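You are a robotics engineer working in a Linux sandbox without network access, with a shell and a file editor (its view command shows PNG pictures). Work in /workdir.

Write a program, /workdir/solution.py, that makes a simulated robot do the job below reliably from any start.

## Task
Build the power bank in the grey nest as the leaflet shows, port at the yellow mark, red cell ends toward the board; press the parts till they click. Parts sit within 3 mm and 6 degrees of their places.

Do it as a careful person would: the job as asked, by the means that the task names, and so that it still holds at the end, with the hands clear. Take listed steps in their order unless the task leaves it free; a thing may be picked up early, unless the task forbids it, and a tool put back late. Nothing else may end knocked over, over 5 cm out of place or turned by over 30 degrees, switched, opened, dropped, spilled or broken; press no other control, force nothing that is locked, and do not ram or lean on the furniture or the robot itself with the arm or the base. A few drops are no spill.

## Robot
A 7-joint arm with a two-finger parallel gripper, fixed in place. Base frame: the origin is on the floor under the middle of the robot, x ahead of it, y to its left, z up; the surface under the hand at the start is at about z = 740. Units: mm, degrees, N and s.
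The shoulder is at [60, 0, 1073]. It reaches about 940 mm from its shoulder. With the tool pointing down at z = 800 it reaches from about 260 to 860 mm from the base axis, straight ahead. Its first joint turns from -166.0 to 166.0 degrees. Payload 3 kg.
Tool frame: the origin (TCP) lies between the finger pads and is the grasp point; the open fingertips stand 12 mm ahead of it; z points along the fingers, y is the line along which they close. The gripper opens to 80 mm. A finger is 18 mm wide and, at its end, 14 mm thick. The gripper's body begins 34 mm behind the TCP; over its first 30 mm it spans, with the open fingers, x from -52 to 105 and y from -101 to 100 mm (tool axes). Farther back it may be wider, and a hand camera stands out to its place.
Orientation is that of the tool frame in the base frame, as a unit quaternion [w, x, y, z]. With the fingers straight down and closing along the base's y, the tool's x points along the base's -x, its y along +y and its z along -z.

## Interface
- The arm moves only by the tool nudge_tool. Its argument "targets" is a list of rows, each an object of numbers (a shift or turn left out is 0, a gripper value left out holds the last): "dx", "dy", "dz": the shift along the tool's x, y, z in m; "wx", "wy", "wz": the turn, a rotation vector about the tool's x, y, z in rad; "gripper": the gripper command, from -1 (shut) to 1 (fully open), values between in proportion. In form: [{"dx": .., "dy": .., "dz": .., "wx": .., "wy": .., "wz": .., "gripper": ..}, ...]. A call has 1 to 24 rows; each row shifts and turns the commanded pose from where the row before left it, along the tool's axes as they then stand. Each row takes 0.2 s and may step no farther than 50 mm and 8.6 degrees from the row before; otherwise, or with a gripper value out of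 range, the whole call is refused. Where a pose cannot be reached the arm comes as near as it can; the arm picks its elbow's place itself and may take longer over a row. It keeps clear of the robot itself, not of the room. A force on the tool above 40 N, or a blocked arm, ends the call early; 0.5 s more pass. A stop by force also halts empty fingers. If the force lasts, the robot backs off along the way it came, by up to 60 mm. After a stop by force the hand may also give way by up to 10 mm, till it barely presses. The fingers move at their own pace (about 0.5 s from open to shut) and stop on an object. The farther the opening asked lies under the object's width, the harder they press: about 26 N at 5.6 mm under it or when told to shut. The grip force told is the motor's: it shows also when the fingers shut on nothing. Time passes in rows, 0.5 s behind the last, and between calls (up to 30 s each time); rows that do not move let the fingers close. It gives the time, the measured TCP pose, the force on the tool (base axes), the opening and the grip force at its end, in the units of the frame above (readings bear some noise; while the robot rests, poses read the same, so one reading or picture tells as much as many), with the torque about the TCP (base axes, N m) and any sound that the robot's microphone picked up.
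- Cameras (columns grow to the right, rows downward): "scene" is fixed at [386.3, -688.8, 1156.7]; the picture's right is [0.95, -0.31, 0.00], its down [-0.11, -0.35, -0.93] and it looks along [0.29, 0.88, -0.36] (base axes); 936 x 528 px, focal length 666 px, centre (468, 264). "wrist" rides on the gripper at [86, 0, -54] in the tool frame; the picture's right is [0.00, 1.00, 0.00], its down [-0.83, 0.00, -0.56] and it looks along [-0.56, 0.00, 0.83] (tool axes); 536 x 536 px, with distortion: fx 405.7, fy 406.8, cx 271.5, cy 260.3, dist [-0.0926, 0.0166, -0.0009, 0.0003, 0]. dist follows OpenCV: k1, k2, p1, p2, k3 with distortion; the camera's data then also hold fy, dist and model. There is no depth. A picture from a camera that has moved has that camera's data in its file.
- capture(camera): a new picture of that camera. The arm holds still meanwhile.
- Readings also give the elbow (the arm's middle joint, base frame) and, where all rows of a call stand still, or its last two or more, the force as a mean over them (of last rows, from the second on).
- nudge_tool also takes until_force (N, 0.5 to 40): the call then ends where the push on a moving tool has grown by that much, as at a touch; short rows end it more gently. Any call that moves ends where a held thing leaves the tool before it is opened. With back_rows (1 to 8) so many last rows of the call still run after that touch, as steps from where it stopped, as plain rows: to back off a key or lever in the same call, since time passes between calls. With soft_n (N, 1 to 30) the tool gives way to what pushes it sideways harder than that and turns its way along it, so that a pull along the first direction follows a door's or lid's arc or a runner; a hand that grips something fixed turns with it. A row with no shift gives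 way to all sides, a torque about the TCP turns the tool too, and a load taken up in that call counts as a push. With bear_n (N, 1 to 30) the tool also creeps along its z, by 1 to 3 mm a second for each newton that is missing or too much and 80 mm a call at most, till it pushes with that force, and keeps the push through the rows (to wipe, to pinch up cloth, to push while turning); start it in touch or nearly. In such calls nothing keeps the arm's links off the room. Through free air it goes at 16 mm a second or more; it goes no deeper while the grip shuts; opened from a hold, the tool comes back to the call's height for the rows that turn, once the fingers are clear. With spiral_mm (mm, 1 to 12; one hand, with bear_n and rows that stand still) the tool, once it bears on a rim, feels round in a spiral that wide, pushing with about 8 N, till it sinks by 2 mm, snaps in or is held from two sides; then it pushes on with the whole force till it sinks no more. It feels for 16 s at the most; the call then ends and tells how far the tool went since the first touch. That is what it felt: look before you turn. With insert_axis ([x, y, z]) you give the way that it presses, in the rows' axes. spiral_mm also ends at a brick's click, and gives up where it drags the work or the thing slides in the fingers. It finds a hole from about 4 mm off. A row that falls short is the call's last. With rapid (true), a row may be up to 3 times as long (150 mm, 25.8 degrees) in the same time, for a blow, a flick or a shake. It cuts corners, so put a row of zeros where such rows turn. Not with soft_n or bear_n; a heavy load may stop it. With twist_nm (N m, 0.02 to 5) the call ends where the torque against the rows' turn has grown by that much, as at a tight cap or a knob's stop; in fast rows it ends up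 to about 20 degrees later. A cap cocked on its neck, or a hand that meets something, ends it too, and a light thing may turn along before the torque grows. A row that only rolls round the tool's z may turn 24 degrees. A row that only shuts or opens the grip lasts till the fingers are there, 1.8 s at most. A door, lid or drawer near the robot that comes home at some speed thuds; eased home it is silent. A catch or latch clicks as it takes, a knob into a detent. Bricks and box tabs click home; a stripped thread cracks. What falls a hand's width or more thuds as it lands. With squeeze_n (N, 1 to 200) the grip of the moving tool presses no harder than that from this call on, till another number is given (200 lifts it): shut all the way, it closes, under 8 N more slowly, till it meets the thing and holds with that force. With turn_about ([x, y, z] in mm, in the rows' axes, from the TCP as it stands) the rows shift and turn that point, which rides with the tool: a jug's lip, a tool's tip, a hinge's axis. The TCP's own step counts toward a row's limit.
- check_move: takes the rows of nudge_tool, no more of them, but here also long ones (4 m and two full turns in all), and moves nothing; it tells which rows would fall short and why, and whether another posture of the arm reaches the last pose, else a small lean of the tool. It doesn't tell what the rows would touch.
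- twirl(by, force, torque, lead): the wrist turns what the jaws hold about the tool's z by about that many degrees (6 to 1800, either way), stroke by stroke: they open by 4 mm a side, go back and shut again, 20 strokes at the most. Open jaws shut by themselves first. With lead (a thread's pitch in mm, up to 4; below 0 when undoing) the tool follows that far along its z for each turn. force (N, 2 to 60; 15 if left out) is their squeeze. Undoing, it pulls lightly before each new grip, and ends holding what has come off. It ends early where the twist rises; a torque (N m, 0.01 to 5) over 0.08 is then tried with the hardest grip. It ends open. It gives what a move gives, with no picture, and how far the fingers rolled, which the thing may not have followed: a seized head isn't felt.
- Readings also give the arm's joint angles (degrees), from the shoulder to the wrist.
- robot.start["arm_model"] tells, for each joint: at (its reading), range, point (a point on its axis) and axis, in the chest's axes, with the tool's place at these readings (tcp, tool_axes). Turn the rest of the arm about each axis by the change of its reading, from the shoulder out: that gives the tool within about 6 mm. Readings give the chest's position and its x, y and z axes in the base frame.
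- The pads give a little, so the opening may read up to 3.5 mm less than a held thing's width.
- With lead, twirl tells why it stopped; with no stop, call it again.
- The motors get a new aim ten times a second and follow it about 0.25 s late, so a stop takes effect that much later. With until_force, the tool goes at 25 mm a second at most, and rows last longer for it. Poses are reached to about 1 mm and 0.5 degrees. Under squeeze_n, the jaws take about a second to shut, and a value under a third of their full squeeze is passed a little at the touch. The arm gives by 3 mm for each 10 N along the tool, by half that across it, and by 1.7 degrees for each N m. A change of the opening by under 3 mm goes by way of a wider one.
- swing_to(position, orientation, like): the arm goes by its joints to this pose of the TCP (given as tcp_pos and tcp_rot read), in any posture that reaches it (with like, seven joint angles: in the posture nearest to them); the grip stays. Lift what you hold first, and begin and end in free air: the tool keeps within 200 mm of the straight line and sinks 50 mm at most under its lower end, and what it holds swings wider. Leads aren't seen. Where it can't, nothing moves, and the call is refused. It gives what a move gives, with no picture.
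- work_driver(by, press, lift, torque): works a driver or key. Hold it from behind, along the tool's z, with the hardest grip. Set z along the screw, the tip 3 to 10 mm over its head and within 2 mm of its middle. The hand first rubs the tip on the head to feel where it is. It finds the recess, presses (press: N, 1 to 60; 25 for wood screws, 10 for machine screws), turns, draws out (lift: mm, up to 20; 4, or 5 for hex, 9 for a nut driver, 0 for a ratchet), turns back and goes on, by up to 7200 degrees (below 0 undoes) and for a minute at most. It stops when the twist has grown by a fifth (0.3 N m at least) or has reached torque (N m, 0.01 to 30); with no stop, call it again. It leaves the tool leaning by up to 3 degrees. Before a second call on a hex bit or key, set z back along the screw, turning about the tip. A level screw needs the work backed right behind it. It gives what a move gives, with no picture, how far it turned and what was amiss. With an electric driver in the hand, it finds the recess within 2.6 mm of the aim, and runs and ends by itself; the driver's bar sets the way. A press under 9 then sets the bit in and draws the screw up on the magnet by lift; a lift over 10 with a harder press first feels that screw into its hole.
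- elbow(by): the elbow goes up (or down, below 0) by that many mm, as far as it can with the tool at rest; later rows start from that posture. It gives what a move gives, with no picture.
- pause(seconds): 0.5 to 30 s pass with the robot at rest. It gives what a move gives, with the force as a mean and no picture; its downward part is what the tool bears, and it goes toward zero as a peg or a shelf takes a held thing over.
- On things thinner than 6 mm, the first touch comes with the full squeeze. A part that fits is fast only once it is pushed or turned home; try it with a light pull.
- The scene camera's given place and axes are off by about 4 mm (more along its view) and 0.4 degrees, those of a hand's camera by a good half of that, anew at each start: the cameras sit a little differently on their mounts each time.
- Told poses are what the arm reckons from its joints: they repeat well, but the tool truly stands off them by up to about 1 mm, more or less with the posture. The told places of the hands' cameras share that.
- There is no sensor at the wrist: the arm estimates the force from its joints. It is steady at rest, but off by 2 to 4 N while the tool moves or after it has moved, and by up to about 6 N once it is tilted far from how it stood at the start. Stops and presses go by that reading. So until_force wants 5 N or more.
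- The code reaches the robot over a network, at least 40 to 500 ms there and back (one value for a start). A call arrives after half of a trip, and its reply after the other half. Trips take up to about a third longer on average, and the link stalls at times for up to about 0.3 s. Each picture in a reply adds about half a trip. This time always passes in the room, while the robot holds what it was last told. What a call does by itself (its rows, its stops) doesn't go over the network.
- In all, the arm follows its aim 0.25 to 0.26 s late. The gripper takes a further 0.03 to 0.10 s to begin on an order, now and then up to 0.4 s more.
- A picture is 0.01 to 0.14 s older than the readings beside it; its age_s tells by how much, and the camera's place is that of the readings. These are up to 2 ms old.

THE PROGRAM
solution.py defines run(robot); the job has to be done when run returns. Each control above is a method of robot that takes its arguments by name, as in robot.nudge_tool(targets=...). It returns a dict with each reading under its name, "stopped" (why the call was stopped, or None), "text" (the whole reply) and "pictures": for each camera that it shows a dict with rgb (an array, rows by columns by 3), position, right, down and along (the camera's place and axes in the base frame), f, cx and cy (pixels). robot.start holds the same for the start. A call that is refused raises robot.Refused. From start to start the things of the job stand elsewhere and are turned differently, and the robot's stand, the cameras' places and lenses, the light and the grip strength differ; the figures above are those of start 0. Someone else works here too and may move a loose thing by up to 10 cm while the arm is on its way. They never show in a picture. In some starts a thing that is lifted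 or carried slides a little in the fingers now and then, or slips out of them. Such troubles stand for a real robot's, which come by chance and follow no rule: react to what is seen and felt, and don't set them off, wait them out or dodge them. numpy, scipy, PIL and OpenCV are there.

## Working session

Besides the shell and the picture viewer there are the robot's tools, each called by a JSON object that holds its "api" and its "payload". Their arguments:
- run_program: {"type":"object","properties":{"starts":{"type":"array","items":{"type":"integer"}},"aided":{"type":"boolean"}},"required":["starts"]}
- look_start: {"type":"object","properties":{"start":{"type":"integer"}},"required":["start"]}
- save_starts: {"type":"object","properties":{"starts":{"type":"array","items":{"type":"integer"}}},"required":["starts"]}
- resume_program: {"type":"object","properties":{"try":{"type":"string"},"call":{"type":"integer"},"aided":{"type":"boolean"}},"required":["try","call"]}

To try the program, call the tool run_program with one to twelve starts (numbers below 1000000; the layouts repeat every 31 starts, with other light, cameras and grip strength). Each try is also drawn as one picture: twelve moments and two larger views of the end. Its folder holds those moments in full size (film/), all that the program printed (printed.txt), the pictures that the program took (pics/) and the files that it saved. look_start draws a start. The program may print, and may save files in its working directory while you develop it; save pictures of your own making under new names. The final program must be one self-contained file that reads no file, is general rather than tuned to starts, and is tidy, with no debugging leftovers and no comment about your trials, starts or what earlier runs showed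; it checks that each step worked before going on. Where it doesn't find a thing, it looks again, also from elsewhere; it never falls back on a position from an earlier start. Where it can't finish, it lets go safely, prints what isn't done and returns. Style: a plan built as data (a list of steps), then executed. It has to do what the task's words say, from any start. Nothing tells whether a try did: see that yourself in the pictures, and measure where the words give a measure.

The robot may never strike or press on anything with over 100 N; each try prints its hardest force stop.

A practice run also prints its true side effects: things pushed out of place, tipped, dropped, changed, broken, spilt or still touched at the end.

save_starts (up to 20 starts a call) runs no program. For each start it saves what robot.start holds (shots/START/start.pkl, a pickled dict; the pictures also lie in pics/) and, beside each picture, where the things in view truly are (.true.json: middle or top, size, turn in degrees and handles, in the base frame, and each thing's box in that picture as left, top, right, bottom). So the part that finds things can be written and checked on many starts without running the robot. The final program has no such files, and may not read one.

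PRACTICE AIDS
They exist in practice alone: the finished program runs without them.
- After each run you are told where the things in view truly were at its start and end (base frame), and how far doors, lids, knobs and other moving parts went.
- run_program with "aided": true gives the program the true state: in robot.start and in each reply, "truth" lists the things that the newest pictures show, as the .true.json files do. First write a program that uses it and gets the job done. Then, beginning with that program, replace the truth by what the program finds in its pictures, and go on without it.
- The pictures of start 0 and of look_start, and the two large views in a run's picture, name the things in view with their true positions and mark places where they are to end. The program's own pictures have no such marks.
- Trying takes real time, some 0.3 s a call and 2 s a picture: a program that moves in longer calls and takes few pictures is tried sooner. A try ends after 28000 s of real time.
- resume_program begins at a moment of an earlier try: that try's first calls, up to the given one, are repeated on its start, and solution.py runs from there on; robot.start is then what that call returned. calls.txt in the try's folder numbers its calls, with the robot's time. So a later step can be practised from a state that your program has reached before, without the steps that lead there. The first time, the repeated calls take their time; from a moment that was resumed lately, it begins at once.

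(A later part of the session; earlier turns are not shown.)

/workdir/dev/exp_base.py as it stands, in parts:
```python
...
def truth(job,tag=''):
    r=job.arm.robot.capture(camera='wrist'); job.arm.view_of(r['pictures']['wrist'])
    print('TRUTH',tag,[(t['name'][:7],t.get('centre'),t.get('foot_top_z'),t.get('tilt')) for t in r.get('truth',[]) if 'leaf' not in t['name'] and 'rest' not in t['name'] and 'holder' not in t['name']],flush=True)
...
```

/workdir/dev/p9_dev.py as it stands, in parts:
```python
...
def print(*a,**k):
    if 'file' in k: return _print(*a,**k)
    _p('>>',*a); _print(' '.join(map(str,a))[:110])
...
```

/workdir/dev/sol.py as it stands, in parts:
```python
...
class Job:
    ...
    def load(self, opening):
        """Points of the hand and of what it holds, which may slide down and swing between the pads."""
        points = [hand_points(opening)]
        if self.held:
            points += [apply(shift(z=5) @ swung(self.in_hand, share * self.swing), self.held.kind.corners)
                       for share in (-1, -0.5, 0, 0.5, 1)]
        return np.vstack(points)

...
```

```bash
cd /workdir/dev; cat p7_job.py p9_dev.py
```

```text
# ---------------------------------------------------------------- the job

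class Unfinished(Exception):
    """The job cannot go on."""


class Retry(Exception):
    """A part is not where or how it should be; it has to be looked for again."""


class Job:
    def __init__(self, robot):
        self.arm, self.bench = Arm(robot), Bench()
        self.planner = Planner(self.arm, self.bench)
        self.held = self.grip = None
        self.as_gripped = self.in_hand = None   # the held part's pose in the tool, at first and now
        self.seen_gripped = 0.0                 # share of its edges seen at first
        self.swing = 0.0                        # by how much it may have swung unseen
        self.trail = []     # places where the part in work has last been

    # ---- getting about

    def go(self, goal, step, **options):
        if not self.arm.move(goal, step, **options):
            raise Retry(self.arm.stopped)

    def load(self, opening):
        """Points of the hand and of what it holds, which may slide down and swing between the pads."""
        points = [hand_points(opening)]
        if self.held:
            points += [apply(shift(z=5) @ swung(self.in_hand, share * self.swing), self.held.kind.corners)
                       for share in (-1, -0.5, 0, 0.5, 1)]
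        return np.vstack(points)

    def travel(self, goal, opening=None):
        """Lifts and crosses above everything on the table. An empty hand then comes down at goal."""
        arm, roof = self.arm, self.bench.roof()
        points = self.load(max(arm.opening, opening or 0))

        def lifted(T):
            return raised(T, max(0, roof - lowest(T, points)))

        def drawn_in(T, by):
            return pose(-by * unit((T[:3, 3] - arm.shoulder) * [1, 1, 0])) @ T

        start, end = lifted(arm.tool), lifted(goal)
        for out, back in [(0, 0), (70, 0), (0, 70), (70, 70), (150, 150), (240, 240)]:
            stops = [start] + [drawn_in(T, by) for T, by in ((start, out), (end, back)) if by] + [end]
            path = [lifted(T) for a, b in zip(stops, stops[1:]) for T in arm.between(a, b, 20 if self.held else 40)]
            if all(arm.stretch(T) < LONGEST_REACH and self.bench.clear_of_leaflet(apply(T, points)) for T in path[:-1]):
                break
        if start[2, 3] - arm.tool[2, 3] > 2:
            self.go(start, 15, still=0)
        if not arm.follow(path if self.held else path + arm.between(end, goal, 15), opening):
            raise Retry(arm.stopped)

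    def look_from(self, tool):
        self.travel(tool, 80)
        return self.arm.look()

    def overview(self, bearing, radius, height=290):
        return self.look_from(shift(*self.arm.shoulder[:2], TABLE_Z + height) @ turn(Z, bearing) @ shift(radius)
                              @ turn(Y, 12) @ DOWN)

    # ---- finding things

    def survey(self):
        """Finds the leaflet, the nest and the parts, and calibrates the camera."""
        bench, views = self.bench, []
        for bearings, radius in (((-24, -2, 20, 42), 470), ((60, 30, 8, -14, -45), 400)):
            views += [self.overview(bearing, radius) for bearing in bearings]
            bench.leaflet = find_leaflet(views)
            nest = find_nest(views, bench.leaflet)
            if nest is not None and bench.leaflet:
                break
        if nest is None:
            raise Unfinished("the nest was not found")
        close = [self.look_from(tool)
                 for range_, angle, tilt in [(230, 170, -10), (200, 90, 0), (200, 0, 15), (220, 0, -25), (200, -85, 0)]
                 for tool in islice(self.planner.viewpoints(nest[:3, 3] + 9 * Z, range_, [angle], [tilt, tilt / 2, 0]), 1)]
        nest, self.arm.camera_error, agrees = calibrate(close + views, nest)
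        if agrees < 0.5:
            raise Unfinished("the nest could not be measured")
        bench.home, bench.nest, bench.base = nest, nest, nest @ SHELL_IN_NEST
        bench.leaflet = find_leaflet(views) or bench.leaflet
        bench.take_stock(views)

    def lookouts(self, kind):
        """Views round the places where a lost part has been; then, trusting nothing, of the whole table."""
        for turns in ((0, 45, -45), (90, -90, 170)):
            for point in self.trail[::-1]:
                for tool in islice(self.planner.viewpoints(np.array([*point[:2], TABLE_Z]), 280, turns), 1):
                    yield self.look_from(tool)
        self.bench.loose = [part for part in self.bench.loose if part.kind.colour != kind.colour]
        for (radius, height), bearing in product(((470, 290), (590, 220), (340, 250)), (-42, -22, -2, 18, 38, 55)):
            yield self.overview(bearing, radius, height)

    def leads(self, kind):
        """Places where a part of a kind may lie; one that has gone astray comes before those that are known."""
        bench, tried = self.bench, []
        known = [part for part in bench.loose if part.kind is kind]
        if known and not self.trail:
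            part = min(known, key=lambda part: np.linalg.norm(part.centre - self.arm.shoulder))
            bench.loose.remove(part)
            self.trail = [part.centre]
            yield part.centre
        last = (self.trail or [bench.nest[:3, 3]])[-1]
        for view in self.lookouts(kind):
            view.expect(bench.scenery())
            for spot in sorted(spots_of(view, kind, bench.leaflet), key=lambda spot: np.linalg.norm(spot - last)):
                if sum(np.linalg.norm(spot - other) < 15 for other in tried) < 2:
                    tried.append(spot)
                    yield spot

    def search(self, kind):
        for spot in self.leads(kind):
            part = self.inspect(kind, spot)
            if part:
                self.bench.add(part)
                if part.kind is kind:
                    return part
        raise Unfinished(f"no loose {kind.name} was found")

    def inspect(self, kind, spot):
        """Looks at a spot from two sides. Returns the part of that colour there, however it lies, or None."""
        views, points, scenery = [], [], self.bench.scenery()
        for tool in self.planner.viewpoints(spot, 130 + kind.size / 2):
            if all((tool @ MOUNT)[:3, 2] @ view.camera[:3, 2] < 0.92 for view in views):
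                view = self.look_from(tool)
                view.expect(scenery)
                near = [s for s in spots_of(view, kind, self.bench.leaflet) if np.linalg.norm(s - spot) < 45]
                if not near and not views:
                    break
                views.append(view)
                points.append(min(near, key=lambda s: np.linalg.norm(s - spot), default=spot))
                if len(views) == 2:
                    break
        if not views:
            return None
        middle = crossing(views, points)
        if not TABLE_Z - 3 < middle[2] < TABLE_Z + 45:
            middle = np.mean(points, axis=0)
        found = [locate(views, other, middle, lying(other, other.rests) if flat else fallen(other), flat, scenery)
                 for other in lookalikes(kind.colour) for flat in (True, False)]
        part = max(found, key=lambda part: part.merit * (1.12 if part.flat else 1))
        return part if part.agrees > 0.42 else None

    # ---- handling parts

    def drag(self, part, tool, way):
        """Slides a part along a way under the shut fingertips."""
        arm = self.arm
        self.travel(raised(tool, 20), 0)
        arm.move(raised(tool, -8), 3, until_force=6)
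        arm.follow([], still=5, bear_n=8)
        arm.move(pose(way) @ arm.tool, 4, bear_n=8)
        self.trail.append(part.centre + way)
        self.go(raised(arm.tool, 25), 8)

    def tight_grasp(self, part):
        """Deals with a part that has no plain grasp: it is turned or slid out, or else the fingers squeeze in."""
        grasp = part.flat and self.planner.skewed_grasp(part)
        if grasp:
            return grasp
        slide = self.planner.dragging(part)
        if slide:
            self.drag(part, *slide)
            raise Retry(f"the {part.kind.name} had to be slid out of a tight spot")
        for margin in (0.3, -1):
            for grasp in self.planner.grasps(part, margin=margin):
                return grasp
        raise Unfinished(f"the {part.kind.name} lies where the hand cannot get at it")

    def pick(self, part, step):
        """Takes a part, by a grasp that lets it be fitted if there is one."""
        arm, name, prior, views, grasp = self.arm, part.kind.name, part.pose, [], None
        for _ in range(5):
            grasp = (self.planner.useful_grasp(part, step) or next(self.planner.grasps(part), grasp)
                     or self.tight_grasp(part))
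            hover = raised(part.pose @ grasp.tool @ shift(z=-20), 28)
            if views and np.abs(untwist(inv(hover) @ arm.tool)).max() < 8:
                break
            self.travel(hover, grasp.opening)
            views = [arm.look()]
            if not self.bench.measure(part, prior, views, (10, 6, 4, 2)):
                raise Retry(f"the {name} is no longer where it was")
        for back in (16, 0):
            goal = part.pose @ grasp.tool @ shift(z=-back)
            if not arm.move(goal, 8, opening=grasp.opening, until_force=10):
                self.bench.snags.append((solid(*both_sides(FINGER_END + Y * grasp.opening / 2)), arm.tool))
                raise Retry(f"the fingers met something on their way to the {name}")
            arm.trim(goal, 0.6)
            views.append(arm.look())
            if not self.bench.measure(part, prior, views, (4, 2)):
                raise Retry(f"the {name} is no longer where it was")
        grip, squared = grasp.grip, replace(grasp, tool=inv(part.pose) @ arm.tool).in_hand()
        arm.grip(0)
        if not grip.width - 5 < arm.opening < grip.width + 2.5:
            arm.grip(grasp.opening)
            raise Retry(f"the fingers did not close properly on the {name}")
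        self.bench.loose.remove(part)
        self.bench.snags = []
        view = arm.look()
        T, agrees = fit_part([view], part.kind, view.tool @ squared, (0.4, 0.5, 0.4, 1, 2, 1), self.bench.scenery(),
                             view.tool)
        seen = inv(view.tool) @ T
        square = abs(seen[1, :3] @ grip.axis) > np.cos(np.radians(3))
        self.held, self.grip, self.seen_gripped, self.swing = part, grip, agrees, 22
        self.as_gripped = self.in_hand = seen if agrees > 0.45 and square else squared
        self.go(raised(arm.tool, 15), 5)

    def check_grip(self):
        if self.arm.opening < 3:
            raise Retry(f"the {self.held.kind.name} has left the hand")

    def check_hold(self, view):
        """Measures how far the held part has slid or swung between the fingers. Tells whether it is seen."""
        self.check_grip()
        tool, others = view.tool, self.bench.scenery()
        kind = self.held.kind
        fits = [fit_part([view], kind, tool @ self.as_gripped, (0.15, 0.25, 2, 0.6, 2, 0.4), others, tool,
                         reaches=(5, 3, 2), start=tool @ shift(z=slide) @ self.in_hand) for slide in (0, 2.5, 5)]
        T, agrees = max(fits, key=lambda found: found[1] + 0.08 * (found is fits[0]))
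        if agrees < 0.7 * self.seen_gripped:
            fits = [fit_part([view], kind, tool @ shift(z=slide) @ swung(self.in_hand, angle), (2, 0.5, 3, 1, 6, 1),
                             others, tool, reaches=(12, 8, 5, 3, 2)) for angle in range(-49, 50, 7) for slide in (0, 4)]
            wide = max(fits, key=lambda found: found[1])
            if wide[1] > max(agrees + 0.12, 0.45):
                T, agrees = wide
                self.as_gripped = inv(tool) @ T
        if agrees > 0.4:
            self.in_hand = inv(tool) @ T
        self.swing = 22 if agrees > 0.25 else 90
        return agrees > 0.25

    def let_go(self, room):
        """Opens the fingers by room and lifts them."""
        self.check_grip()
        arm, self.held = self.arm, None
        self.trail.append(arm.tool[:3, 3])
        arm.grip(min(80, max(self.grip.width + room, arm.opening + 4.6)))
        clear = raised(arm.tool, 25)
        if not arm.move(clear, 8):
            self.go(clear, 8)

    def set_aside(self, step):
        """Puts the held part on a free spot of the table."""
        arm = self.arm
        T = self.planner.parking(step, self.grip, self.in_hand)
        if T is None:
            raise Unfinished(f"there is no free spot for the {step.kind.name}")
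        self.travel(T @ inv(self.in_hand))
        before = self.in_hand
        self.check_hold(arm.look())
        if np.abs(untwist(inv(before) @ self.in_hand)[3:]).max() > 10:
            raise Retry(f"the {step.kind.name} has swung in the hand")
        tool = T @ inv(self.in_hand)
        if arm.move(raised(tool, 6), 5, until_force=12) and arm.trim(raised(tool, 6), 0.8):
            arm.move(raised(tool, -0.8), 1.5, until_force=12)
        self.let_go(8)

    def insert(self, step):
        """Lowers the held part into its seat and lets go. Tells whether that worked."""
        arm, bench, part = self.arm, self.bench, self.held
        for clearance in (18, 10, None):
            plan = self.planner.seating(step, self.grip, self.in_hand)
            if plan is None:
                return False
            seat, height = plan
            goal = bench.base @ seat @ inv(self.in_hand)
            if clearance:
                above = raised(goal, step.proud + clearance)
                if clearance > 10 or np.abs(untwist(inv(goal) @ arm.tool)[3:]).max() > 5:
                    self.travel(above)
                if clearance == 10:
                    self.go(above, 6, until_force=10)
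                view = arm.look()
                if not self.check_hold(view):
                    return False
                bench.measure_build(view, [(part.kind.shape, view.tool @ self.in_hand)])
        if not arm.trim(raised(goal, step.proud + 8), 0.3):
            raise Retry(arm.stopped)
        arm.move(raised(goal, max(height or -2, step.proud - 2)), 1.0, until_force=12)
        self.check_grip()
        guided = goal[2, 3] + max(height, step.proud) + 2.6
        if arm.tool[2, 3] > guided:
            arm.follow([], still=20, bear_n=9, spiral_mm=3, insert_axis=(-arm.tool[2, :3]).tolist())
        if arm.tool[2, 3] > guided:
            self.go(raised(arm.tool, 12), 6)
            return False
        self.let_go(RELEASE)
        part.pose, agrees = fit_part([arm.look()], part.kind, raised(bench.base @ seat, step.proud),
                                     (0.7, 0.7, 3, 3, 3, 2), bench.scenery())
        part.flat = False
        bench.loose.append(part)
        if agrees < 0.3 or bench.seat_of(part, step) is None:
            raise Retry(f"the {part.kind.name} does not stand in its seat")
        return True

    def press(self, part, step, clicks):
        """Presses a part home with the shut fingers, till it has clicked and feels low enough."""
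        arm, bench = self.arm, self.bench
        seat = bench.seat_of(part, step)
        start = step.proud + 6
        for point, overtravel in step.presses:
            tops = [pose(apply(bench.base @ seat, point)) @ attitude(heading(bench.base) + yaw) @ shift(z=-TIP)
                    for yaw in (0, 180)]
            top = min(tops, key=lambda T: abs(arm.wrist_turn(T) - 60))
            self.travel(raised(top, start + 10), 0)
            self.go(raised(top, start), 5, until_force=10)
            arm.trim(raised(top, start), 0.6)
            if not arm.move(raised(top, -overtravel), (start + overtravel) / 20, until_force=34):
                arm.move(raised(top, -4), 2, until_force=20)
            height = arm.tool[2, 3] - top[2, 3]
            self.go(raised(top, start + 20), 8)
            if height < 2.4 and (arm.clicks > clicks or not step.clicks):
                break
        if height >= 2.4:
            raise Retry(f"the {part.kind.name} stands {height:.1f} mm too high")
        if step.clicks and arm.clicks == clicks:
            print(f"{step.label}: it is down in its seat, but no click was heard")
        bench.loose.remove(part)
        bench.fitted[step] = seat

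    def review(self):
        """Looks at the build. A step whose part is missing, from two sides, counts as not done."""
        bench, suspects = self.bench, list(self.bench.fitted)
        for turns in ((0, 45, -45), (90, -90, 170)):
            for tool in islice(self.planner.viewpoints(bench.base[:3, 3], 190, turns), bool(suspects)):
                view = self.look_from(tool)
                scene = {step: (step.kind.shape, bench.base @ seat) for step, seat in bench.fitted.items()}
                suspects = [step for step in suspects if missing(view, *scene[step], [
                    (NEST, bench.nest), *[scene[other] for other in scene if other is not step]])]
        for step in suspects:
            print(f"{step.label}: the {step.kind.name} is not in its seat")
            del bench.fitted[step]

    def carry_out(self, step):
        self.trail, part, clicks, pressed = [], None, self.arm.clicks, False
        for _ in range(20):
            try:
                if self.held:
                    self.set_aside(step)
                if part not in self.bench.loose:
                    part = self.search(step.kind)
                self.trail = [part.centre]
                if pressed or self.bench.seat_of(part, step) is None:
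                    pressed = False
                    self.pick(part, step)
                    if not self.insert(step):
                        continue
                pressed = True
                self.press(part, step, clicks)
                return
            except Retry as reason:
                print(f"{step.label}: {reason}")
                if self.held and self.arm.opening < 3:
                    self.held = None
                    self.trail.append(self.arm.tool[:3, 3])
                if part in self.bench.loose:
                    self.bench.loose.remove(part)
        raise Unfinished(f"the {step.kind.name} would not go in")

    def stand_clear(self, step):
        """Puts down what is still held and lifts the open hand."""
        arm = self.arm
        with suppress(Unfinished, Retry):
            if self.held:
                self.set_aside(step)
        if self.held:
            arm.move(raised(arm.tool, TABLE_Z + TIP - arm.tool[2, 3]), 5, until_force=8)
            arm.grip(min(80, arm.opening + 8))
        arm.move(raised(arm.tool, 40), 10)
        arm.move(pose(-80 * unit((arm.tool[:3, 3] - arm.shoulder) * [1, 1, 0])) @ raised(arm.tool, 80), 30, opening=80)


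def run(robot):
    job = Job(robot)
    try:
        job.survey()
        for _ in range(len(PLAN) + 4):
            for step in job.bench.pending()[:1]:
                job.carry_out(step)
                job.review()
    except (Unfinished, Retry, robot.Refused) as reason:
        print(f"Stopped: {reason}")
    pending = job.bench.pending()
    print(f"Not done: {', '.join(step.label for step in pending)}." if pending else "The power bank is built.")
    job.stand_clear(pending[0] if pending else None)


# ======== dev hooks
import pickle, time, traceback, sys
_LOG=[]; _T0=time.time(); _PICS=[]; _TRUTH=[None]; _JOB=[None]; _CASES=[]
_F=open('log.txt','w')
def _p(*a): print(*a,file=_F,flush=True)
_print=print
def print(*a,**k):
    if 'file' in k: return _print(*a,**k)
    _p('>>',*a); _print(' '.join(map(str,a))[:110])
def _f(T): return f"{np.round(T[:3,3],2).tolist()} yaw {heading(T):.2f} tilt {np.degrees(np.arccos(np.clip(T[2,2],-1,1))):.1f}"
_vo=Arm.view_of
def _view_of(self,picture):
    b=self.bias.copy(); v=_vo(self,picture); v.n=len(_PICS); _PICS.append((picture,self.opening,self.camera_error)); _p(f'  PIC {v.n} dbias {np.round(self.bias-b,2)}'); return v
Arm.view_of=_view_of
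_fit=fit
def fit(views,shape,T,spread,others=(),axes=np.eye(4),reaches=(6,3,2),start=None):
    R,q=_fit(views,shape,T,spread,others,axes,reaches,start)
    f=sys._getframe(1)
    if f.f_code.co_name=='fit_part': f=f.f_back
    who=f.f_code.co_name
    name=next((k for k,v in KINDS.items() if v.shape is shape),'nest' if shape is NEST else 'whole')
    _LOG.append((views[-1].n,who,name,R,q))
    if who not in('locate','find_nest','check_hold'):
        pv=pose(apply(T,shape.centre),axes[:3,:3]); _p(f'    fit {who} {name} pic {views[-1].n} q {q:.2f} d {np.round(untwist(inv(pv)@R@inv(T)@pv),2).tolist()} -> {_f(R)}')
    return R,q
_loc=locate
def locate(views,kind,middle,attitudes,flat,others):
    r=_loc(views,kind,middle,attitudes,flat,others)
    _p(f'    locate {kind.name} pics {[v.n for v in views]} mid {np.round(middle).tolist()} n {len(attitudes)} flat {flat} q {r.agrees:.2f} merit {r.merit:.0f}',np.round(r.centre,1).tolist(),_f(r.pose))
    return r
def _tr(r): return [(t['name'][:7],t.get('centre'),t.get('yaw'),t.get('tilt')) for t in r if 'leaf' not in t['name']]
_listen=Arm.listen
def _li(self,reply):
    _listen(self,reply); self.truth=reply.get('truth',[])
    if 'pictures' in reply and 'tcp_pos' not in reply or sys._getframe(1).f_code.co_name=='look': _TRUTH.append((len(_PICS),self.truth))
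    if reply.get('heard') or reply.get('stopped'): _p('  !!',reply.get('heard'),reply.get('stopped'))
Arm.listen=_li
_cal=calibrate
def calibrate(v,n):
    r=_cal(v,n); _p('CAL',_f(r[0]),np.round(untwist(r[1]),2),round(r[2],2)); return r
_note=Arm.note
def _nt(self,reply):
    _note(self,reply); self.reply=reply
Arm.note=_nt
_fo=Arm.follow
def _follow(self,poses,opening=None,still=3,**o):
    r=_fo(self,poses,opening,still,**o); f=sys._getframe(1)
    while f.f_code.co_name in('move','grip','go','_faulty','<lambda>'): f=f.f_back
    e=np.r_[self.tool[:3,3]-poses[-1][:3,3],untwist(pose(rotation=self.tool[:3,:3]@poses[-1][:3,:3].T))[3:]] if poses else np.zeros(0)
    _p(f"  t{self.reply['time_s']} {f.f_code.co_name} n{len(poses)} at {np.round(self.tool[:3,3],1).tolist()} err {np.round(e,1).tolist()} F {self.force.tolist()} op {self.opening} {o or ''}"+(f" J {np.round(self.reply['joint angles']).astype(int).tolist()}" if f.f_code.co_name=='travel' else ''))
    return r
Arm.follow=_follow
def _wrap(name,show):
    g=getattr(Job,name)
    def w(self,*a,**k):
        _JOB[0]=self; r=g(self,*a,**k); show(self,r,*a); return r
    setattr(Job,name,w)
_wrap('survey',lambda s,r:_p('SURVEY',*[f'\n   {p.kind.name} {_f(p.pose)}' for p in s.bench.loose],'\n   leaflet',[(_f(l[1]),l[0].low,l[0].high) for l in s.bench.leaflet],'clutter',[np.round(c[0][0].centre[:2]).tolist() for c in s.bench.clutter]))
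_wrap('pick',lambda s,r,p,st:_p('PICKED',p.kind.name,'lean',np.round(lean_of(s.arm.tool),1),'turn',round(s.arm.wrist_turn(s.arm.tool)),'stretch',round(s.arm.stretch(s.arm.tool)),'grip',s.grip.width,s.grip.point,s.grip.bite))
def _insp(s,r,k,spot):
    b=s.bench; _CASES.append(dict(kind=k.name,spot=spot,pic=len(_PICS)-1,nest=b.nest,parts=[(a.name,T) for a,T in b.parts()],truth=s.arm.truth,found=r and r.pose))
    _p('INSPECT',k.name,np.round(spot),r and (np.round(r.centre,1).tolist(),_f(r.pose),r.flat),'truth',[t for t in _tr(s.arm.truth) if np.linalg.norm(np.array(t[1])-spot)<50])
_wrap('inspect',_insp)
_wrap('check_hold',lambda s,r,v:_p('    HOLD',s.held.kind.name,'pic',v.n,'q',sorted([round(float(l[4]),2) for l in _LOG[-33:] if l[0]==v.n and l[1]=='check_hold'])[::-1][:3],'n',len([1 for l in _LOG[-33:] if l[0]==v.n and l[1]=='check_hold']),'ref',round(s.seen_gripped,2),'d',np.round(untwist(pose(-apply(s.as_gripped,s.held.kind.shape.centre))@s.in_hand@inv(s.as_gripped)@pose(apply(s.as_gripped,s.held.kind.shape.centre))),2).tolist()))
_wrap('set_aside',lambda s,r,st:_p('ASIDE',st.label,np.round(s.trail[-1]),'lean',np.round(lean_of(s.arm.tool)),'part',_f(s.arm.tool@s.in_hand)))
_wrap('carry_out',lambda s,r,st:_p('DONE',st.label,'clicks',s.arm.clicks,'cpu',round(time.process_time())))
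_mi=missing
def missing(view,shape,T,others):
    pixels = view.project(apply(T, shape.hull_points(1.5)))
    _, colour, owner = view.render([(shape, T), *others], pixels)
    own = (owner == 0) & view.inside(pixels); name=next(k for k,v in KINDS.items() if v.shape is shape)
    if own.any():
        seen = sample(view.image, pixels[None, own])[0]
        _p(f'    REVIEW {name} pic {view.n} own {own.mean():.2f} with {unlikeness(seen, colour[own]).mean():.3f} without {unlikeness(seen, view.render(others, pixels[own])[1]).mean():.3f}')
    return _mi(view,shape,T,others)
_run=run
def run(robot):
    try: _run(robot)
    except Exception: traceback.print_exc(file=sys.stdout); traceback.print_exc(file=_F)
    pickle.dump((_PICS,_LOG),open('dev.pkl','wb')); pickle.dump((_TRUTH[1:],_CASES),open('truth.pkl','wb'))
```

```bash
cd /workdir; ls runs/032_start51 runs/032_start51/film; tail -40 runs/032_start51/log.txt | cut -c1-220; cat runs/032_start51/printed.txt
```

```text
runs/032_start51:
calls.txt
dev.pkl
film
film.png
log.txt
pics
printed.txt
solution.py
truth.pkl

runs/032_start51/film:
00_0s.png
01_24s.png
02_66s.png
03_92s.png
04_121s.png
05_153s.png
06_194s.png
07_245s.png
08_313s.png
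09_391s.png
10_495s.png
11_584s.png
  t537.1 pick n0 at [811.2, 37.9, 761.3] err [] F [-0.3, -1.1, 0.7] op 11.4 
  PIC 75 dbias [-0.    0.   -0.11]
    fit pick button pic 75 q 0.71 d [-0.24, 0.11, -0.06, -0.37, 0.95, -1.17] -> [813.0, 38.44, 740.39] yaw 141.87 tilt 2.2
  t539.9 pick n3 at [811.4, 37.7, 775.8] err [0.2, -0.2, -0.4, -0.0, 0.1, -0.1] F [0.2, -0.9, 0.2] op 11.4 
PICKED button lean [ 0.6 -4.2] turn 18 stretch 656 grip 13 (0, 0, 11) 1.8
  t541.4 travel n3 at [810.6, 37.8, 810.6] err [-0.8, 0.1, 0.5, -0.1, -0.0, -0.0] F [-0.9, -1.5, -1.3] op 11.4  J [6, 54, -5, 77, 6, 46, -21]
  t544.4 travel n8 at [661.1, 7.7, 810.4] err [-0.2, 0.5, -0.4, 0.2, -0.3, -0.2] F [1.8, -0.7, -0.8] op 11.4  J [-7, 32, 7, 116, -3, 31, -73]
  PIC 76 dbias [0.21 0.11 0.45]
    HOLD button pic 76 q [0.82, 0.81, 0.08] n 3 ref 0.71 d [-0.08, 0.11, 0.1, -0.47, 0.43, 0.02]
    fit measure_build nest pic 76 q 0.77 d [-0.58, 0.11, -0.23, -0.29, 0.36, 0.07] -> [678.69, 40.7, 741.39] yaw -89.95 tilt 0.5
    fit measure_build whole pic 76 q 0.84 d [-0.25, -1.27, 0.98, 0.15, -0.06, 0.06] -> [678.53, 39.52, 751.96] yaw -89.89 tilt 0.4
  t547.5 insert n2 at [662.5, 6.4, 803.7] err [0.5, -0.3, -0.1, 0.1, -0.1, 0.3] F [0.3, -1.3, 1.6] op 11.4 {'until_force': 10}
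  PIC 77 dbias [-0.03 -0.23 -0.25]
    HOLD button pic 77 q [0.87, 0.87, 0.12] n 3 ref 0.71 d [0.2, 0.06, -0.05, 0.02, 1.69, -0.01]
    fit measure_build nest pic 77 q 0.80 d [-0.37, -0.09, -0.22, -0.28, 0.42, 0.07] -> [678.9, 40.5, 741.4] yaw -89.95 tilt 0.6
    fit measure_build whole pic 77 q 0.84 d [-0.27, -1.37, 1.0, 0.09, -0.2, -0.02] -> [678.76, 39.21, 751.99] yaw -89.98 tilt 0.4
  t550.3 trim n1 at [662.2, 6.0, 802.5] err [-0.0, -0.2, 0.1, -0.2, 0.3, 0.2] F [0.9, -1.2, 0.3] op 11.4 
  t551.7 trim n1 at [662.2, 6.1, 802.5] err [0.0, -0.1, 0.5, -0.3, 0.2, -0.4] F [0.0, -1.4, 0.5] op 11.4 
  t553.2 trim n1 at [662.3, 6.4, 801.2] err [0.1, 0.2, -0.8, 0.1, 0.1, -0.0] F [0.0, -0.9, -0.2] op 11.4 
  t556.3 insert n8 at [662.1, 6.9, 794.7] err [-0.0, 0.6, 1.0, -0.1, -0.4, 0.3] F [1.3, 1.4, 1.5] op 11.4 {'until_force': 12}
  t558.2 let_go n0 at [661.9, 6.3, 794.2] err [] F [0.7, -1.2, 0.3] op 16.3 
  t560.5 let_go n4 at [662.4, 6.7, 819.1] err [0.5, 0.4, -0.1, 0.0, -0.0, 0.0] F [-0.2, -1.7, -0.5] op 16.3 
  PIC 78 dbias [ 0.08  0.09 -0.07]
    fit insert button pic 78 q 0.94 d [0.52, 1.07, -0.56, 0.86, -0.81, 0.66] -> [662.94, 8.76, 772.35] yaw -164.32 tilt 0.8
  t563.4 travel n4 at [662.0, 6.9, 814.3] err [-0.4, -0.7, 0.0, 0.2, 0.3, -0.3] F [0.0, -2.2, 0.0] op 0.0  J [-8, 32, 9, 115, -8, 34, -84]
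  t565.5 press n3 at [662.9, 7.8, 804.1] err [0.5, 0.2, -0.2, 0.0, -0.2, 0.1] F [0.1, -1.0, 1.2] op 0.0 {'until_force': 10}
  t567.0 trim n1 at [662.9, 7.7, 804.1] err [0.3, 0.0, -0.1, 0.0, -0.1, 0.1] F [0.4, -0.9, 1.2] op 0.0 
  !! snap None
  t572.6 press n20 at [663.7, 7.5, 797.6] err [1.3, -0.1, 11.3, 0.1, -0.2, -0.3] F [-7.0, -1.0, 22.7] op 0.0 {'until_force': 34}
  t574.9 press n4 at [661.4, 7.2, 813.1] err [-1.0, -0.4, -11.2, 0.1, 0.1, 0.1] F [0.0, -0.2, -1.3] op 0.0 
DONE push button clicks 5 cpu 72
  t578.8 travel n12 at [657.9, 38.1, 853.7] err [0.2, 0.2, -0.5, -0.2, 0.2, 0.1] F [0.0, -1.6, 0.0] op 80.2  J [11, 27, -8, 116, 5, 37, -4]
  PIC 79 dbias [-0.15  0.27  0.37]
    REVIEW lower shell pic 79 own 0.11 with 0.110 without 0.447
    REVIEW display pic 79 own 0.26 with 0.319 without 0.347
    REVIEW upper shell pic 79 own 0.92 with 0.084 without 0.398
    REVIEW button pic 79 own 0.46 with 0.142 without 0.411
>> The power bank is built.
  t581.9 stand_clear n4 at [657.6, 38.2, 894.5] err [-0.2, -0.2, 0.4, -0.1, 0.1, -0.1] F [1.1, -1.4, -1.2] op 80.2 
  t584.2 stand_clear n4 at [577.7, 33.9, 974.0] err [-0.1, 0.8, -0.5, -0.0, 0.0, -0.0] F [0.6, -0.6, 0.6] op 80.2 
The power bank is built.
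```

```bash
cd /workdir; for d in runs/032_*; do echo $d; grep -A14 -n "REVIEW upper shell" $d/log.txt >/dev/null; grep -E " press |!!" $d/log.txt | tail -6 | cut -c1-200; done
```

```text
runs/032_start51
  t509.5 press n21 at [679.4, 40.3, 791.8] err [1.4, 0.2, 13.2, 0.2, -0.4, -0.1] F [-10.4, 0.4, 29.4] op 0.0 {'until_force': 34}
  t511.8 press n4 at [676.5, 40.1, 804.7] err [-1.5, -0.0, -13.9, -0.0, 0.5, 0.4] F [0.6, -1.5, -0.8] op 0.0 
  t565.5 press n3 at [662.9, 7.8, 804.1] err [0.5, 0.2, -0.2, 0.0, -0.2, 0.1] F [0.1, -1.0, 1.2] op 0.0 {'until_force': 10}
  !! snap None
  t572.6 press n20 at [663.7, 7.5, 797.6] err [1.3, -0.1, 11.3, 0.1, -0.2, -0.3] F [-7.0, -1.0, 22.7] op 0.0 {'until_force': 34}
  t574.9 press n4 at [661.4, 7.2, 813.1] err [-1.0, -0.4, -11.2, 0.1, 0.1, 0.1] F [0.0, -0.2, -1.3] op 0.0 
runs/032_start54
  t435.2 press n20 at [729.8, 190.5, 791.1] err [0.3, 0.1, 12.4, 0.1, -0.2, 0.2] F [-12.6, -5.3, 26.3] op 0.0 {'until_force': 34}
  t437.4 press n4 at [728.6, 190.6, 805.4] err [-0.9, 0.2, -13.3, -0.1, 0.2, 0.0] F [-0.9, -0.7, 0.0] op 0.0 
  t488.6 press n3 at [713.4, 159.0, 803.7] err [0.1, 0.0, -0.2, 0.2, -0.1, 0.3] F [-0.3, -0.4, 2.1] op 0.0 {'until_force': 10}
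  !! snap None
  t494.0 press n20 at [715.1, 159.3, 796.1] err [1.8, 0.3, 10.2, 0.3, -0.3, -0.1] F [-5.7, -1.5, 19.2] op 0.0 {'until_force': 34}
  t496.1 press n4 at [712.4, 159.2, 813.3] err [-0.9, 0.2, -10.6, -0.2, 0.3, -0.1] F [-1.1, -0.7, 0.7] op 0.0 
runs/032_start55
  t451.4 press n21 at [729.7, 139.7, 791.1] err [0.6, 0.3, 12.9, -0.1, -0.4, 0.1] F [-8.1, -0.8, 23.7] op 0.0 {'until_force': 34}
  t453.4 press n4 at [728.5, 138.9, 804.4] err [-0.6, -0.5, -13.8, 0.2, 0.3, 0.1] F [-0.9, 1.8, 0.2] op 0.0 
  t504.4 press n2 at [711.9, 108.6, 804.2] err [-0.3, 0.1, 0.7, -0.2, 0.2, 0.1] F [-1.2, 2.7, -0.3] op 0.0 {'until_force': 10}
  !! snap None
  t509.9 press n21 at [713.8, 108.3, 795.1] err [1.6, -0.2, 9.6, -0.0, -0.6, -0.2] F [-6.0, -0.4, 17.9] op 0.0 {'until_force': 34}
  t512.0 press n4 at [710.6, 108.5, 813.1] err [-1.6, -0.0, -10.4, 0.2, -0.0, -0.2] F [0.2, -0.1, -1.2] op 0.0 
runs/032_start56
  t536.2 press n21 at [681.8, 41.0, 790.7] err [1.2, 0.2, 12.9, -0.2, -0.3, 0.1] F [-8.6, 0.5, 30.1] op 0.0 {'until_force': 34}
  t538.1 press n4 at [679.8, 40.4, 804.1] err [-0.8, -0.4, -13.7, 0.2, 0.2, 0.1] F [0.4, 1.0, -2.3] op 0.0 
  t579.7 press n2 at [665.1, 9.9, 802.8] err [0.5, 0.2, 0.0, -0.2, 0.0, 0.2] F [1.4, -0.7, -0.5] op 0.0 {'until_force': 10}
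  !! snap None
  t585.0 press n21 at [666.3, 9.4, 795.4] err [1.7, -0.3, 10.6, 0.5, -0.6, -0.4] F [-5.5, -0.7, 22.9] op 0.0 {'until_force': 34}
  t587.0 press n4 at [663.9, 10.0, 811.4] err [-0.7, 0.3, -11.4, 0.0, 0.6, -0.0] F [0.4, -1.8, -1.1] op 0.0 
runs/032_start57
  t448.4 press n20 at [681.9, 90.2, 791.8] err [0.8, 0.1, 13.4, 0.2, -0.3, 0.0] F [-8.2, -0.8, 25.3] op 0.0 {'until_force': 34}
  t450.3 press n4 at [680.4, 89.8, 805.3] err [-0.7, -0.3, -13.1, 0.0, 0.0, -0.0] F [-0.9, 1.3, -1.9] op 0.0 
  t491.4 press n2 at [664.3, 58.0, 804.0] err [-0.2, -0.5, 0.1, -0.2, 0.0, -0.1] F [-0.2, -2.0, 0.6] op 0.0 {'until_force': 10}
  !! snap None
  t497.7 press n20 at [665.3, 58.2, 796.1] err [0.8, -0.3, 10.2, 0.2, -0.3, -0.1] F [-6.3, -2.7, 20.3] op 0.0 {'until_force': 34}
  t499.7 press n4 at [663.7, 58.9, 813.9] err [-0.8, 0.4, -10.0, -0.0, -0.2, -0.1] F [-0.7, -1.5, -1.8] op 0.0 
runs/032_start58
  t495.9 press n21 at [730.5, 141.9, 789.5] err [1.0, 0.5, 12.5, 0.3, -0.0, 0.2] F [-10.0, 0.3, 27.8] op 0.0 {'until_force': 34}
  t498.0 press n4 at [729.1, 141.2, 803.5] err [-0.4, -0.2, -13.5, -0.0, -0.2, 0.2] F [0.2, 1.6, 0.4] op 0.0 
  t551.2 press n2 at [713.1, 110.8, 802.2] err [0.1, 0.4, 0.1, -0.2, -0.1, 0.2] F [1.0, 1.9, 1.4] op 0.0 {'until_force': 10}
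  !! snap None
  t556.8 press n21 at [714.2, 110.8, 794.7] err [1.2, 0.4, 10.6, 0.1, -0.4, -0.3] F [-4.7, -0.2, 23.7] op 0.0 {'until_force': 34}
  t558.9 press n4 at [711.9, 110.0, 811.0] err [-1.1, -0.4, -11.1, 0.1, -0.1, -0.3] F [0.2, 0.5, 0.3] op 0.0 
runs/032_start60
  t479.0 press n20 at [730.1, 188.8, 790.2] err [1.2, -0.3, 12.5, 0.2, -0.4, 0.1] F [-7.9, -2.1, 23.6] op 0.0 {'until_force': 34}
  t481.1 press n4 at [727.6, 188.7, 804.7] err [-1.3, -0.4, -13.0, -0.2, 0.4, 0.1] F [-0.4, 0.2, -2.0] op 0.0 
  t521.8 press n3 at [712.4, 158.3, 802.6] err [0.3, 0.2, 0.5, 0.0, 0.2, -0.1] F [-0.4, -0.3, -0.4] op 0.0 {'until_force': 10}
  !! snap None
  t527.2 press n21 at [712.8, 158.3, 796.1] err [0.7, 0.2, 12.0, 0.1, -0.6, 0.1] F [-11.3, -3.1, 25.0] op 0.0 {'until_force': 34}
  t529.3 press n4 at [711.4, 158.4, 809.1] err [-0.7, 0.3, -13.0, 0.3, -0.0, 0.2] F [-0.4, -0.6, -2.1] op 0.0 
runs/032_start61
  t449.7 press n20 at [682.1, 187.5, 791.3] err [1.7, 0.0, 13.8, -0.1, -0.1, -0.0] F [-11.6, -2.6, 28.0] op 0.0 {'until_force': 34}
  t451.8 press n4 at [679.0, 187.2, 803.2] err [-1.4, -0.3, -14.3, -0.3, 0.3, -0.0] F [0.2, -1.5, 0.1] op 0.0 
  t502.2 press n3 at [664.5, 156.1, 802.6] err [0.2, 0.0, -0.6, 0.0, 0.2, -0.2] F [-1.1, 0.6, -0.4] op 0.0 {'until_force': 10}
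  !! snap None
  t507.6 press n20 at [665.7, 156.0, 795.4] err [1.4, -0.1, 10.2, 0.2, -0.5, 0.2] F [-7.4, -3.3, 22.8] op 0.0 {'until_force': 34}
  t509.8 press n4 at [663.7, 155.7, 813.0] err [-0.6, -0.4, -10.2, 0.2, 0.3, -0.2] F [-1.6, -1.4, 0.4] op 0.0 
```

```bash
cd /workdir; cat > dev/x4.py <<'E'
import pickle,glob,sys
import numpy as np
for d in sorted(glob.glob('runs/03[0-2]_*')):
    try: T,_=pickle.load(open(d+'/truth.pkl','rb'))
    except Exception as e: print(d,e); continue
    last=T[-1][1]
    print(d,[(t['name'][:9],t.get('centre') or t.get('top'),t.get('tilt')) for t in last if any(k in t['name'] for k in('nest','shell','button','displ'))])
print(last)
E
python3 dev/x4.py | cut -c1-420
```

```text
runs/030_start43 [('lower she', [680.0, 140.0, 759.0], 0), ('display m', [680.0, 107.0, 766.0], 0), ('upper she', [680.0, 140.0, 769.0], 0), ('push butt', [663.0, 108.0, 776.0], 0)]
runs/030_start44 [('lower she', [681.0, -59.0, 759.0], 0), ('display m', [680.0, -92.0, 766.0], 0), ('upper she', [680.0, -59.0, 770.0], 0), ('push butt', [664.0, -91.0, 779.0], 0)]
runs/030_start45 [('lower she', [680.0, 140.0, 759.0], 0), ('display m', [680.0, 108.0, 766.0], 0), ('upper she', [680.0, 140.0, 769.0], 0), ('push butt', [664.0, 108.0, 776.0], 0)]
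runs/030_start46 [('lower she', [680.0, 141.0, 759.0], 0), ('display m', [681.0, 108.0, 766.0], 0), ('upper she', [680.0, 141.0, 769.0], 0), ('push butt', [664.0, 109.0, 778.0], 0)]
runs/031_start48 [('lower she', [680.0, 140.0, 759.0], 0), ('display m', [681.0, 108.0, 766.0], 0), ('upper she', [681.0, 140.0, 769.0], 0), ('push butt', [664.0, 109.0, 777.0], 0)]
runs/031_start49 [('lower she', [730.0, 89.0, 759.0], 0), ('display m', [730.0, 57.0, 766.0], 0), ('upper she', [730.0, 89.0, 769.0], 0), ('push butt', [713.0, 58.0, 776.0], 0)]
runs/031_start50 [('lower she', [730.0, 240.0, 759.0], 0), ('display m', [730.0, 207.0, 766.0], 0), ('upper she', [730.0, 240.0, 770.0], 0), ('push butt', [714.0, 208.0, 778.0], 0)]
runs/031_start51 [('lower she', [679.0, 39.0, 759.0], 0), ('display m', [588.0, -82.0, 747.0], 0), ('upper she', [667.0, -124.0, 749.0], 0), ('push butt', [812.0, 38.0, 747.0], 0)]
runs/031_start52 [('lower she', [730.0, 90.0, 759.0], 0), ('display m', [730.0, 57.0, 766.0], 0), ('upper she', [730.0, 90.0, 770.0], 1), ('push butt', [714.0, 59.0, 778.0], 1)]
runs/031_start53 [('lower she', [681.0, 240.0, 759.0], 0), ('display m', [681.0, 207.0, 766.0], 0), ('upper she', [681.0, 240.0, 769.0], 0), ('push butt', [664.0, 208.0, 776.0], 0)]
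runs/032_start51 [('lower she', [679.0, 39.0, 759.0], 0), ('display m', [679.0, 7.0, 766.0], 0), ('upper she', [680.0, 39.0, 770.0], 0), ('push butt', [663.0, 7.0, 779.0], 0)]
runs/032_start54 [('lower she', [730.0, 190.0, 759.0], 0), ('display m', [729.0, 158.0, 766.0], 0), ('upper she', [729.0, 190.0, 770.0], 0), ('push butt', [713.0, 159.0, 778.0], 0)]
runs/032_start55 [('lower she', [730.0, 139.0, 759.0], 0), ('display m', [730.0, 107.0, 766.0], 0), ('upper she', [731.0, 140.0, 769.0], 0), ('push butt', [714.0, 108.0, 776.0], 0)]
runs/032_start56 [('lower she', [679.0, 39.0, 759.0], 0), ('display m', [679.0, 7.0, 766.0], 0), ('upper she', [679.0, 39.0, 769.0], 0), ('push butt', [663.0, 8.0, 776.0], 0)]
runs/032_start57 [('lower she', [680.0, 90.0, 759.0], 0), ('display m', [680.0, 57.0, 766.0], 0), ('upper she', [680.0, 90.0, 770.0], 1), ('push butt', [664.0, 58.0, 777.0], 1)]
runs/032_start58 [('lower she', [730.0, 140.0, 759.0], 0), ('display m', [731.0, 107.0, 766.0], 0), ('upper she', [730.0, 140.0, 769.0], 0), ('push butt', [714.0, 108.0, 776.0], 0)]
runs/032_start60 [('lower she', [730.0, 190.0, 759.0], 0), ('display m', [730.0, 158.0, 766.0], 0), ('upper she', [730.0, 190.0, 769.0], 0), ('push butt', [714.0, 159.0, 777.0], 0)]
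runs/032_start61 [('lower she', [679.0, 189.0, 759.0], 0), ('display m', [679.0, 157.0, 766.0], 0), ('upper she', [680.0, 189.0, 770.0], 1), ('push butt', [663.0, 157.0, 777.0], 1)]
[{'name': 'lower shell', 'centre': [679.0, 189.0, 759.0], 'size': [120.0, 53.0, 18.0], 'yaw': -90.0, 'tilt': 0, 'foot_top_z': [750.0, 768.0]}, {'name': 'circuit board', 'centre': [679.0, 149.0, 762.0], 'size': [31.0, 44.0, 12.0], 'yaw': -90.0, 'tilt': 0, 'foot_top_z': [756.0, 768.0]}, {'name': 'battery cell', 'centre': [692.0, 205.0, 763.0], 'size': [70.0, 21.0, 21.0], 'yaw': -90.0, 'tilt': 7, 'foot_top_z': [752.0, 7
```

View /workdir/runs/032_start51/film.png

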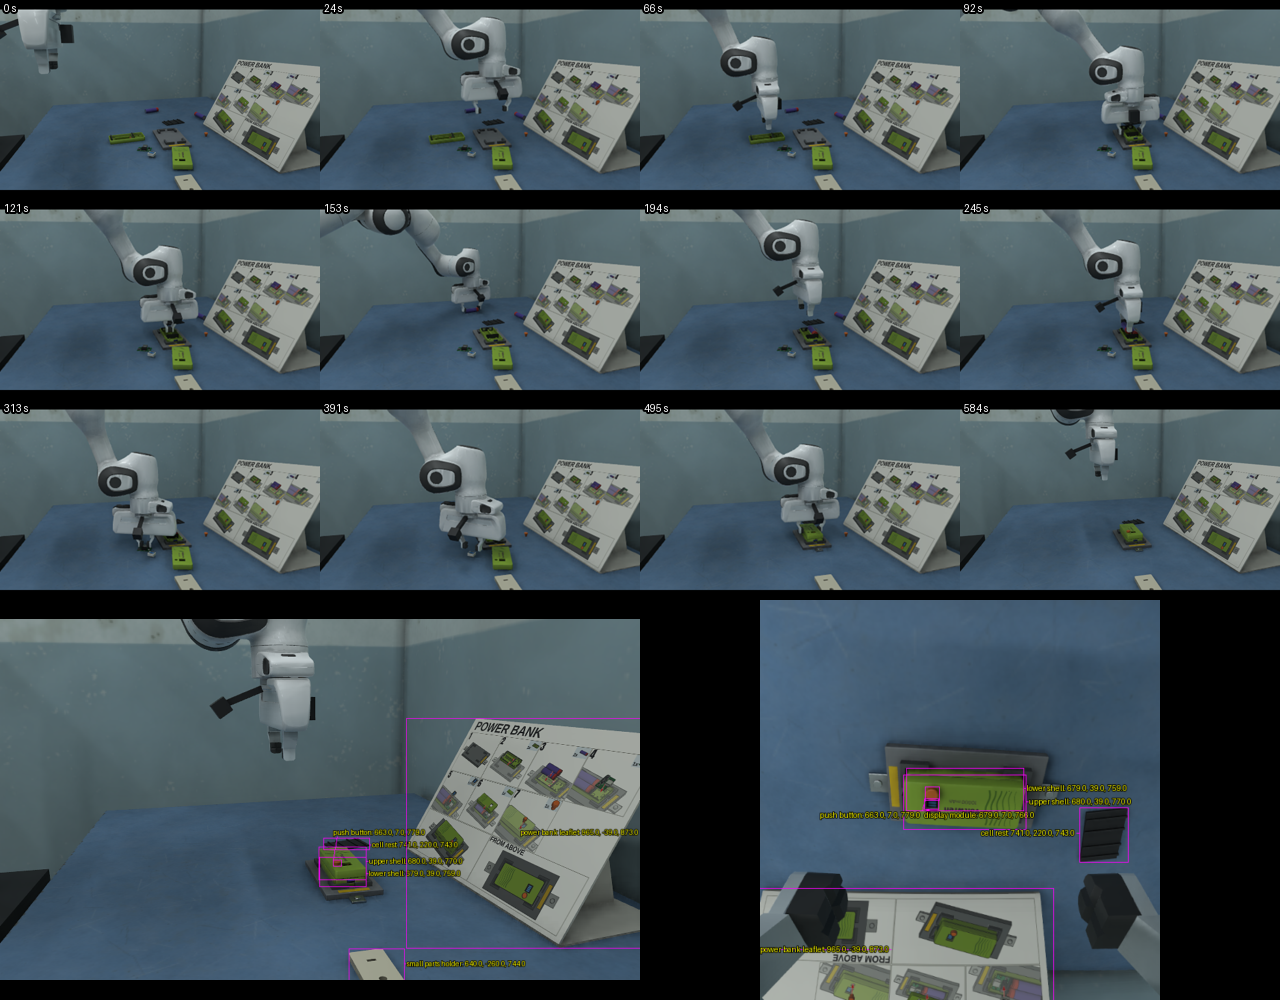

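```bash
cd /workdir; cat > dev/x4.py <<'E'
import pickle,glob,sys
import numpy as np
for d in sorted(glob.glob('runs/03[0-2]_*')):
    try: T,_=pickle.load(open(d+'/truth.pkl','rb'))
    except Exception as e: print(d,e); continue
    out=[]
    for n,tr in T[-2:]:
        out.append([(t['name'][:5],t['centre'][2],t['foot_top_z'],t['tilt']) for t in tr if any(k in t['name'] for k in('upper','button'))])
    print(d[5:],*out)
print([t for t in tr if 'button' in t['name'] or 'upper' in t['name']])
E
python3 dev/x4.py | cut -c1-420
```

```text
030_start43 [('upper', 769.0, [760.0, 778.0], 0), ('push ', 788.0, [781.0, 795.0], 2)] [('upper', 769.0, [760.0, 778.0], 0), ('push ', 776.0, [769.0, 783.0], 0)]
030_start44 [('upper', 770.0, [761.0, 779.0], 0), ('push ', 789.0, [782.0, 796.0], 2)] [('upper', 770.0, [761.0, 779.0], 0), ('push ', 779.0, [772.0, 786.0], 0)]
030_start45 [('upper', 769.0, [760.0, 778.0], 0), ('push ', 788.0, [780.0, 795.0], 3)] [('upper', 769.0, [760.0, 778.0], 0), ('push ', 776.0, [769.0, 783.0], 0)]
030_start46 [('upper', 769.0, [760.0, 778.0], 0), ('push ', 789.0, [781.0, 796.0], 2)] [('upper', 769.0, [760.0, 778.0], 0), ('push ', 778.0, [771.0, 785.0], 0)]
031_start48 [('upper', 769.0, [760.0, 778.0], 0), ('push ', 778.0, [771.0, 785.0], 0)] [('upper', 769.0, [760.0, 778.0], 0), ('push ', 777.0, [770.0, 784.0], 0)]
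031_start49 [('upper', 769.0, [760.0, 778.0], 0), ('push ', 778.0, [771.0, 785.0], 0)] [('upper', 769.0, [760.0, 778.0], 0), ('push ', 776.0, [769.0, 783.0], 0)]
031_start50 [('upper', 770.0, [761.0, 779.0], 0), ('push ', 779.0, [772.0, 786.0], 0)] [('upper', 770.0, [761.0, 779.0], 0), ('push ', 778.0, [771.0, 785.0], 0)]
031_start51 [('upper', 749.0, [740.0, 758.0], 0), ('push ', 747.0, [740.0, 754.0], 0)] [('upper', 749.0, [740.0, 758.0], 0), ('push ', 747.0, [740.0, 754.0], 0)]
031_start52 [('upper', 770.0, [761.0, 779.0], 0), ('push ', 779.0, [772.0, 786.0], 0)] [('upper', 770.0, [760.0, 780.0], 1), ('push ', 778.0, [771.0, 785.0], 1)]
031_start53 [('upper', 769.0, [760.0, 778.0], 0), ('push ', 778.0, [771.0, 785.0], 0)] [('upper', 769.0, [760.0, 778.0], 0), ('push ', 776.0, [769.0, 783.0], 0)]
032_start51 [('upper', 770.0, [761.0, 779.0], 0), ('push ', 779.0, [772.0, 786.0], 0)] [('upper', 770.0, [761.0, 779.0], 0), ('push ', 779.0, [772.0, 786.0], 0)]
032_start54 [('upper', 770.0, [761.0, 779.0], 0), ('push ', 779.0, [772.0, 786.0], 0)] [('upper', 770.0, [761.0, 779.0], 0), ('push ', 778.0, [771.0, 785.0], 0)]
032_start55 [('upper', 770.0, [761.0, 779.0], 0), ('push ', 779.0, [772.0, 786.0], 0)] [('upper', 769.0, [760.0, 778.0], 0), ('push ', 776.0, [769.0, 783.0], 0)]
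032_start56 [('upper', 769.0, [760.0, 778.0], 0), ('push ', 778.0, [771.0, 785.0], 0)] [('upper', 769.0, [760.0, 778.0], 0), ('push ', 776.0, [769.0, 783.0], 0)]
032_start57 [('upper', 770.0, [761.0, 779.0], 0), ('push ', 779.0, [772.0, 786.0], 0)] [('upper', 770.0, [760.0, 780.0], 1), ('push ', 777.0, [770.0, 784.0], 1)]
032_start58 [('upper', 769.0, [760.0, 778.0], 0), ('push ', 778.0, [771.0, 785.0], 0)] [('upper', 769.0, [760.0, 778.0], 0), ('push ', 776.0, [769.0, 783.0], 0)]
032_start60 [('upper', 769.0, [760.0, 778.0], 0), ('push ', 778.0, [771.0, 785.0], 0)] [('upper', 769.0, [760.0, 778.0], 0), ('push ', 777.0, [770.0, 784.0], 0)]
032_start61 [('upper', 770.0, [761.0, 779.0], 0), ('push ', 779.0, [772.0, 786.0], 0)] [('upper', 770.0, [760.0, 780.0], 1), ('push ', 777.0, [770.0, 784.0], 1)]
[{'name': 'upper shell', 'centre': [680.0, 189.0, 770.0], 'size': [120.0, 53.0, 18.0], 'yaw': -90.0, 'tilt': 1, 'foot_top_z': [760.0, 780.0]}, {'name': 'push button', 'centre': [663.0, 157.0, 777.0], 'size': [13.0, 13.0, 14.0], 'yaw': -66.0, 'tilt': 1, 'foot_top_z': [770.0, 784.0]}]
```

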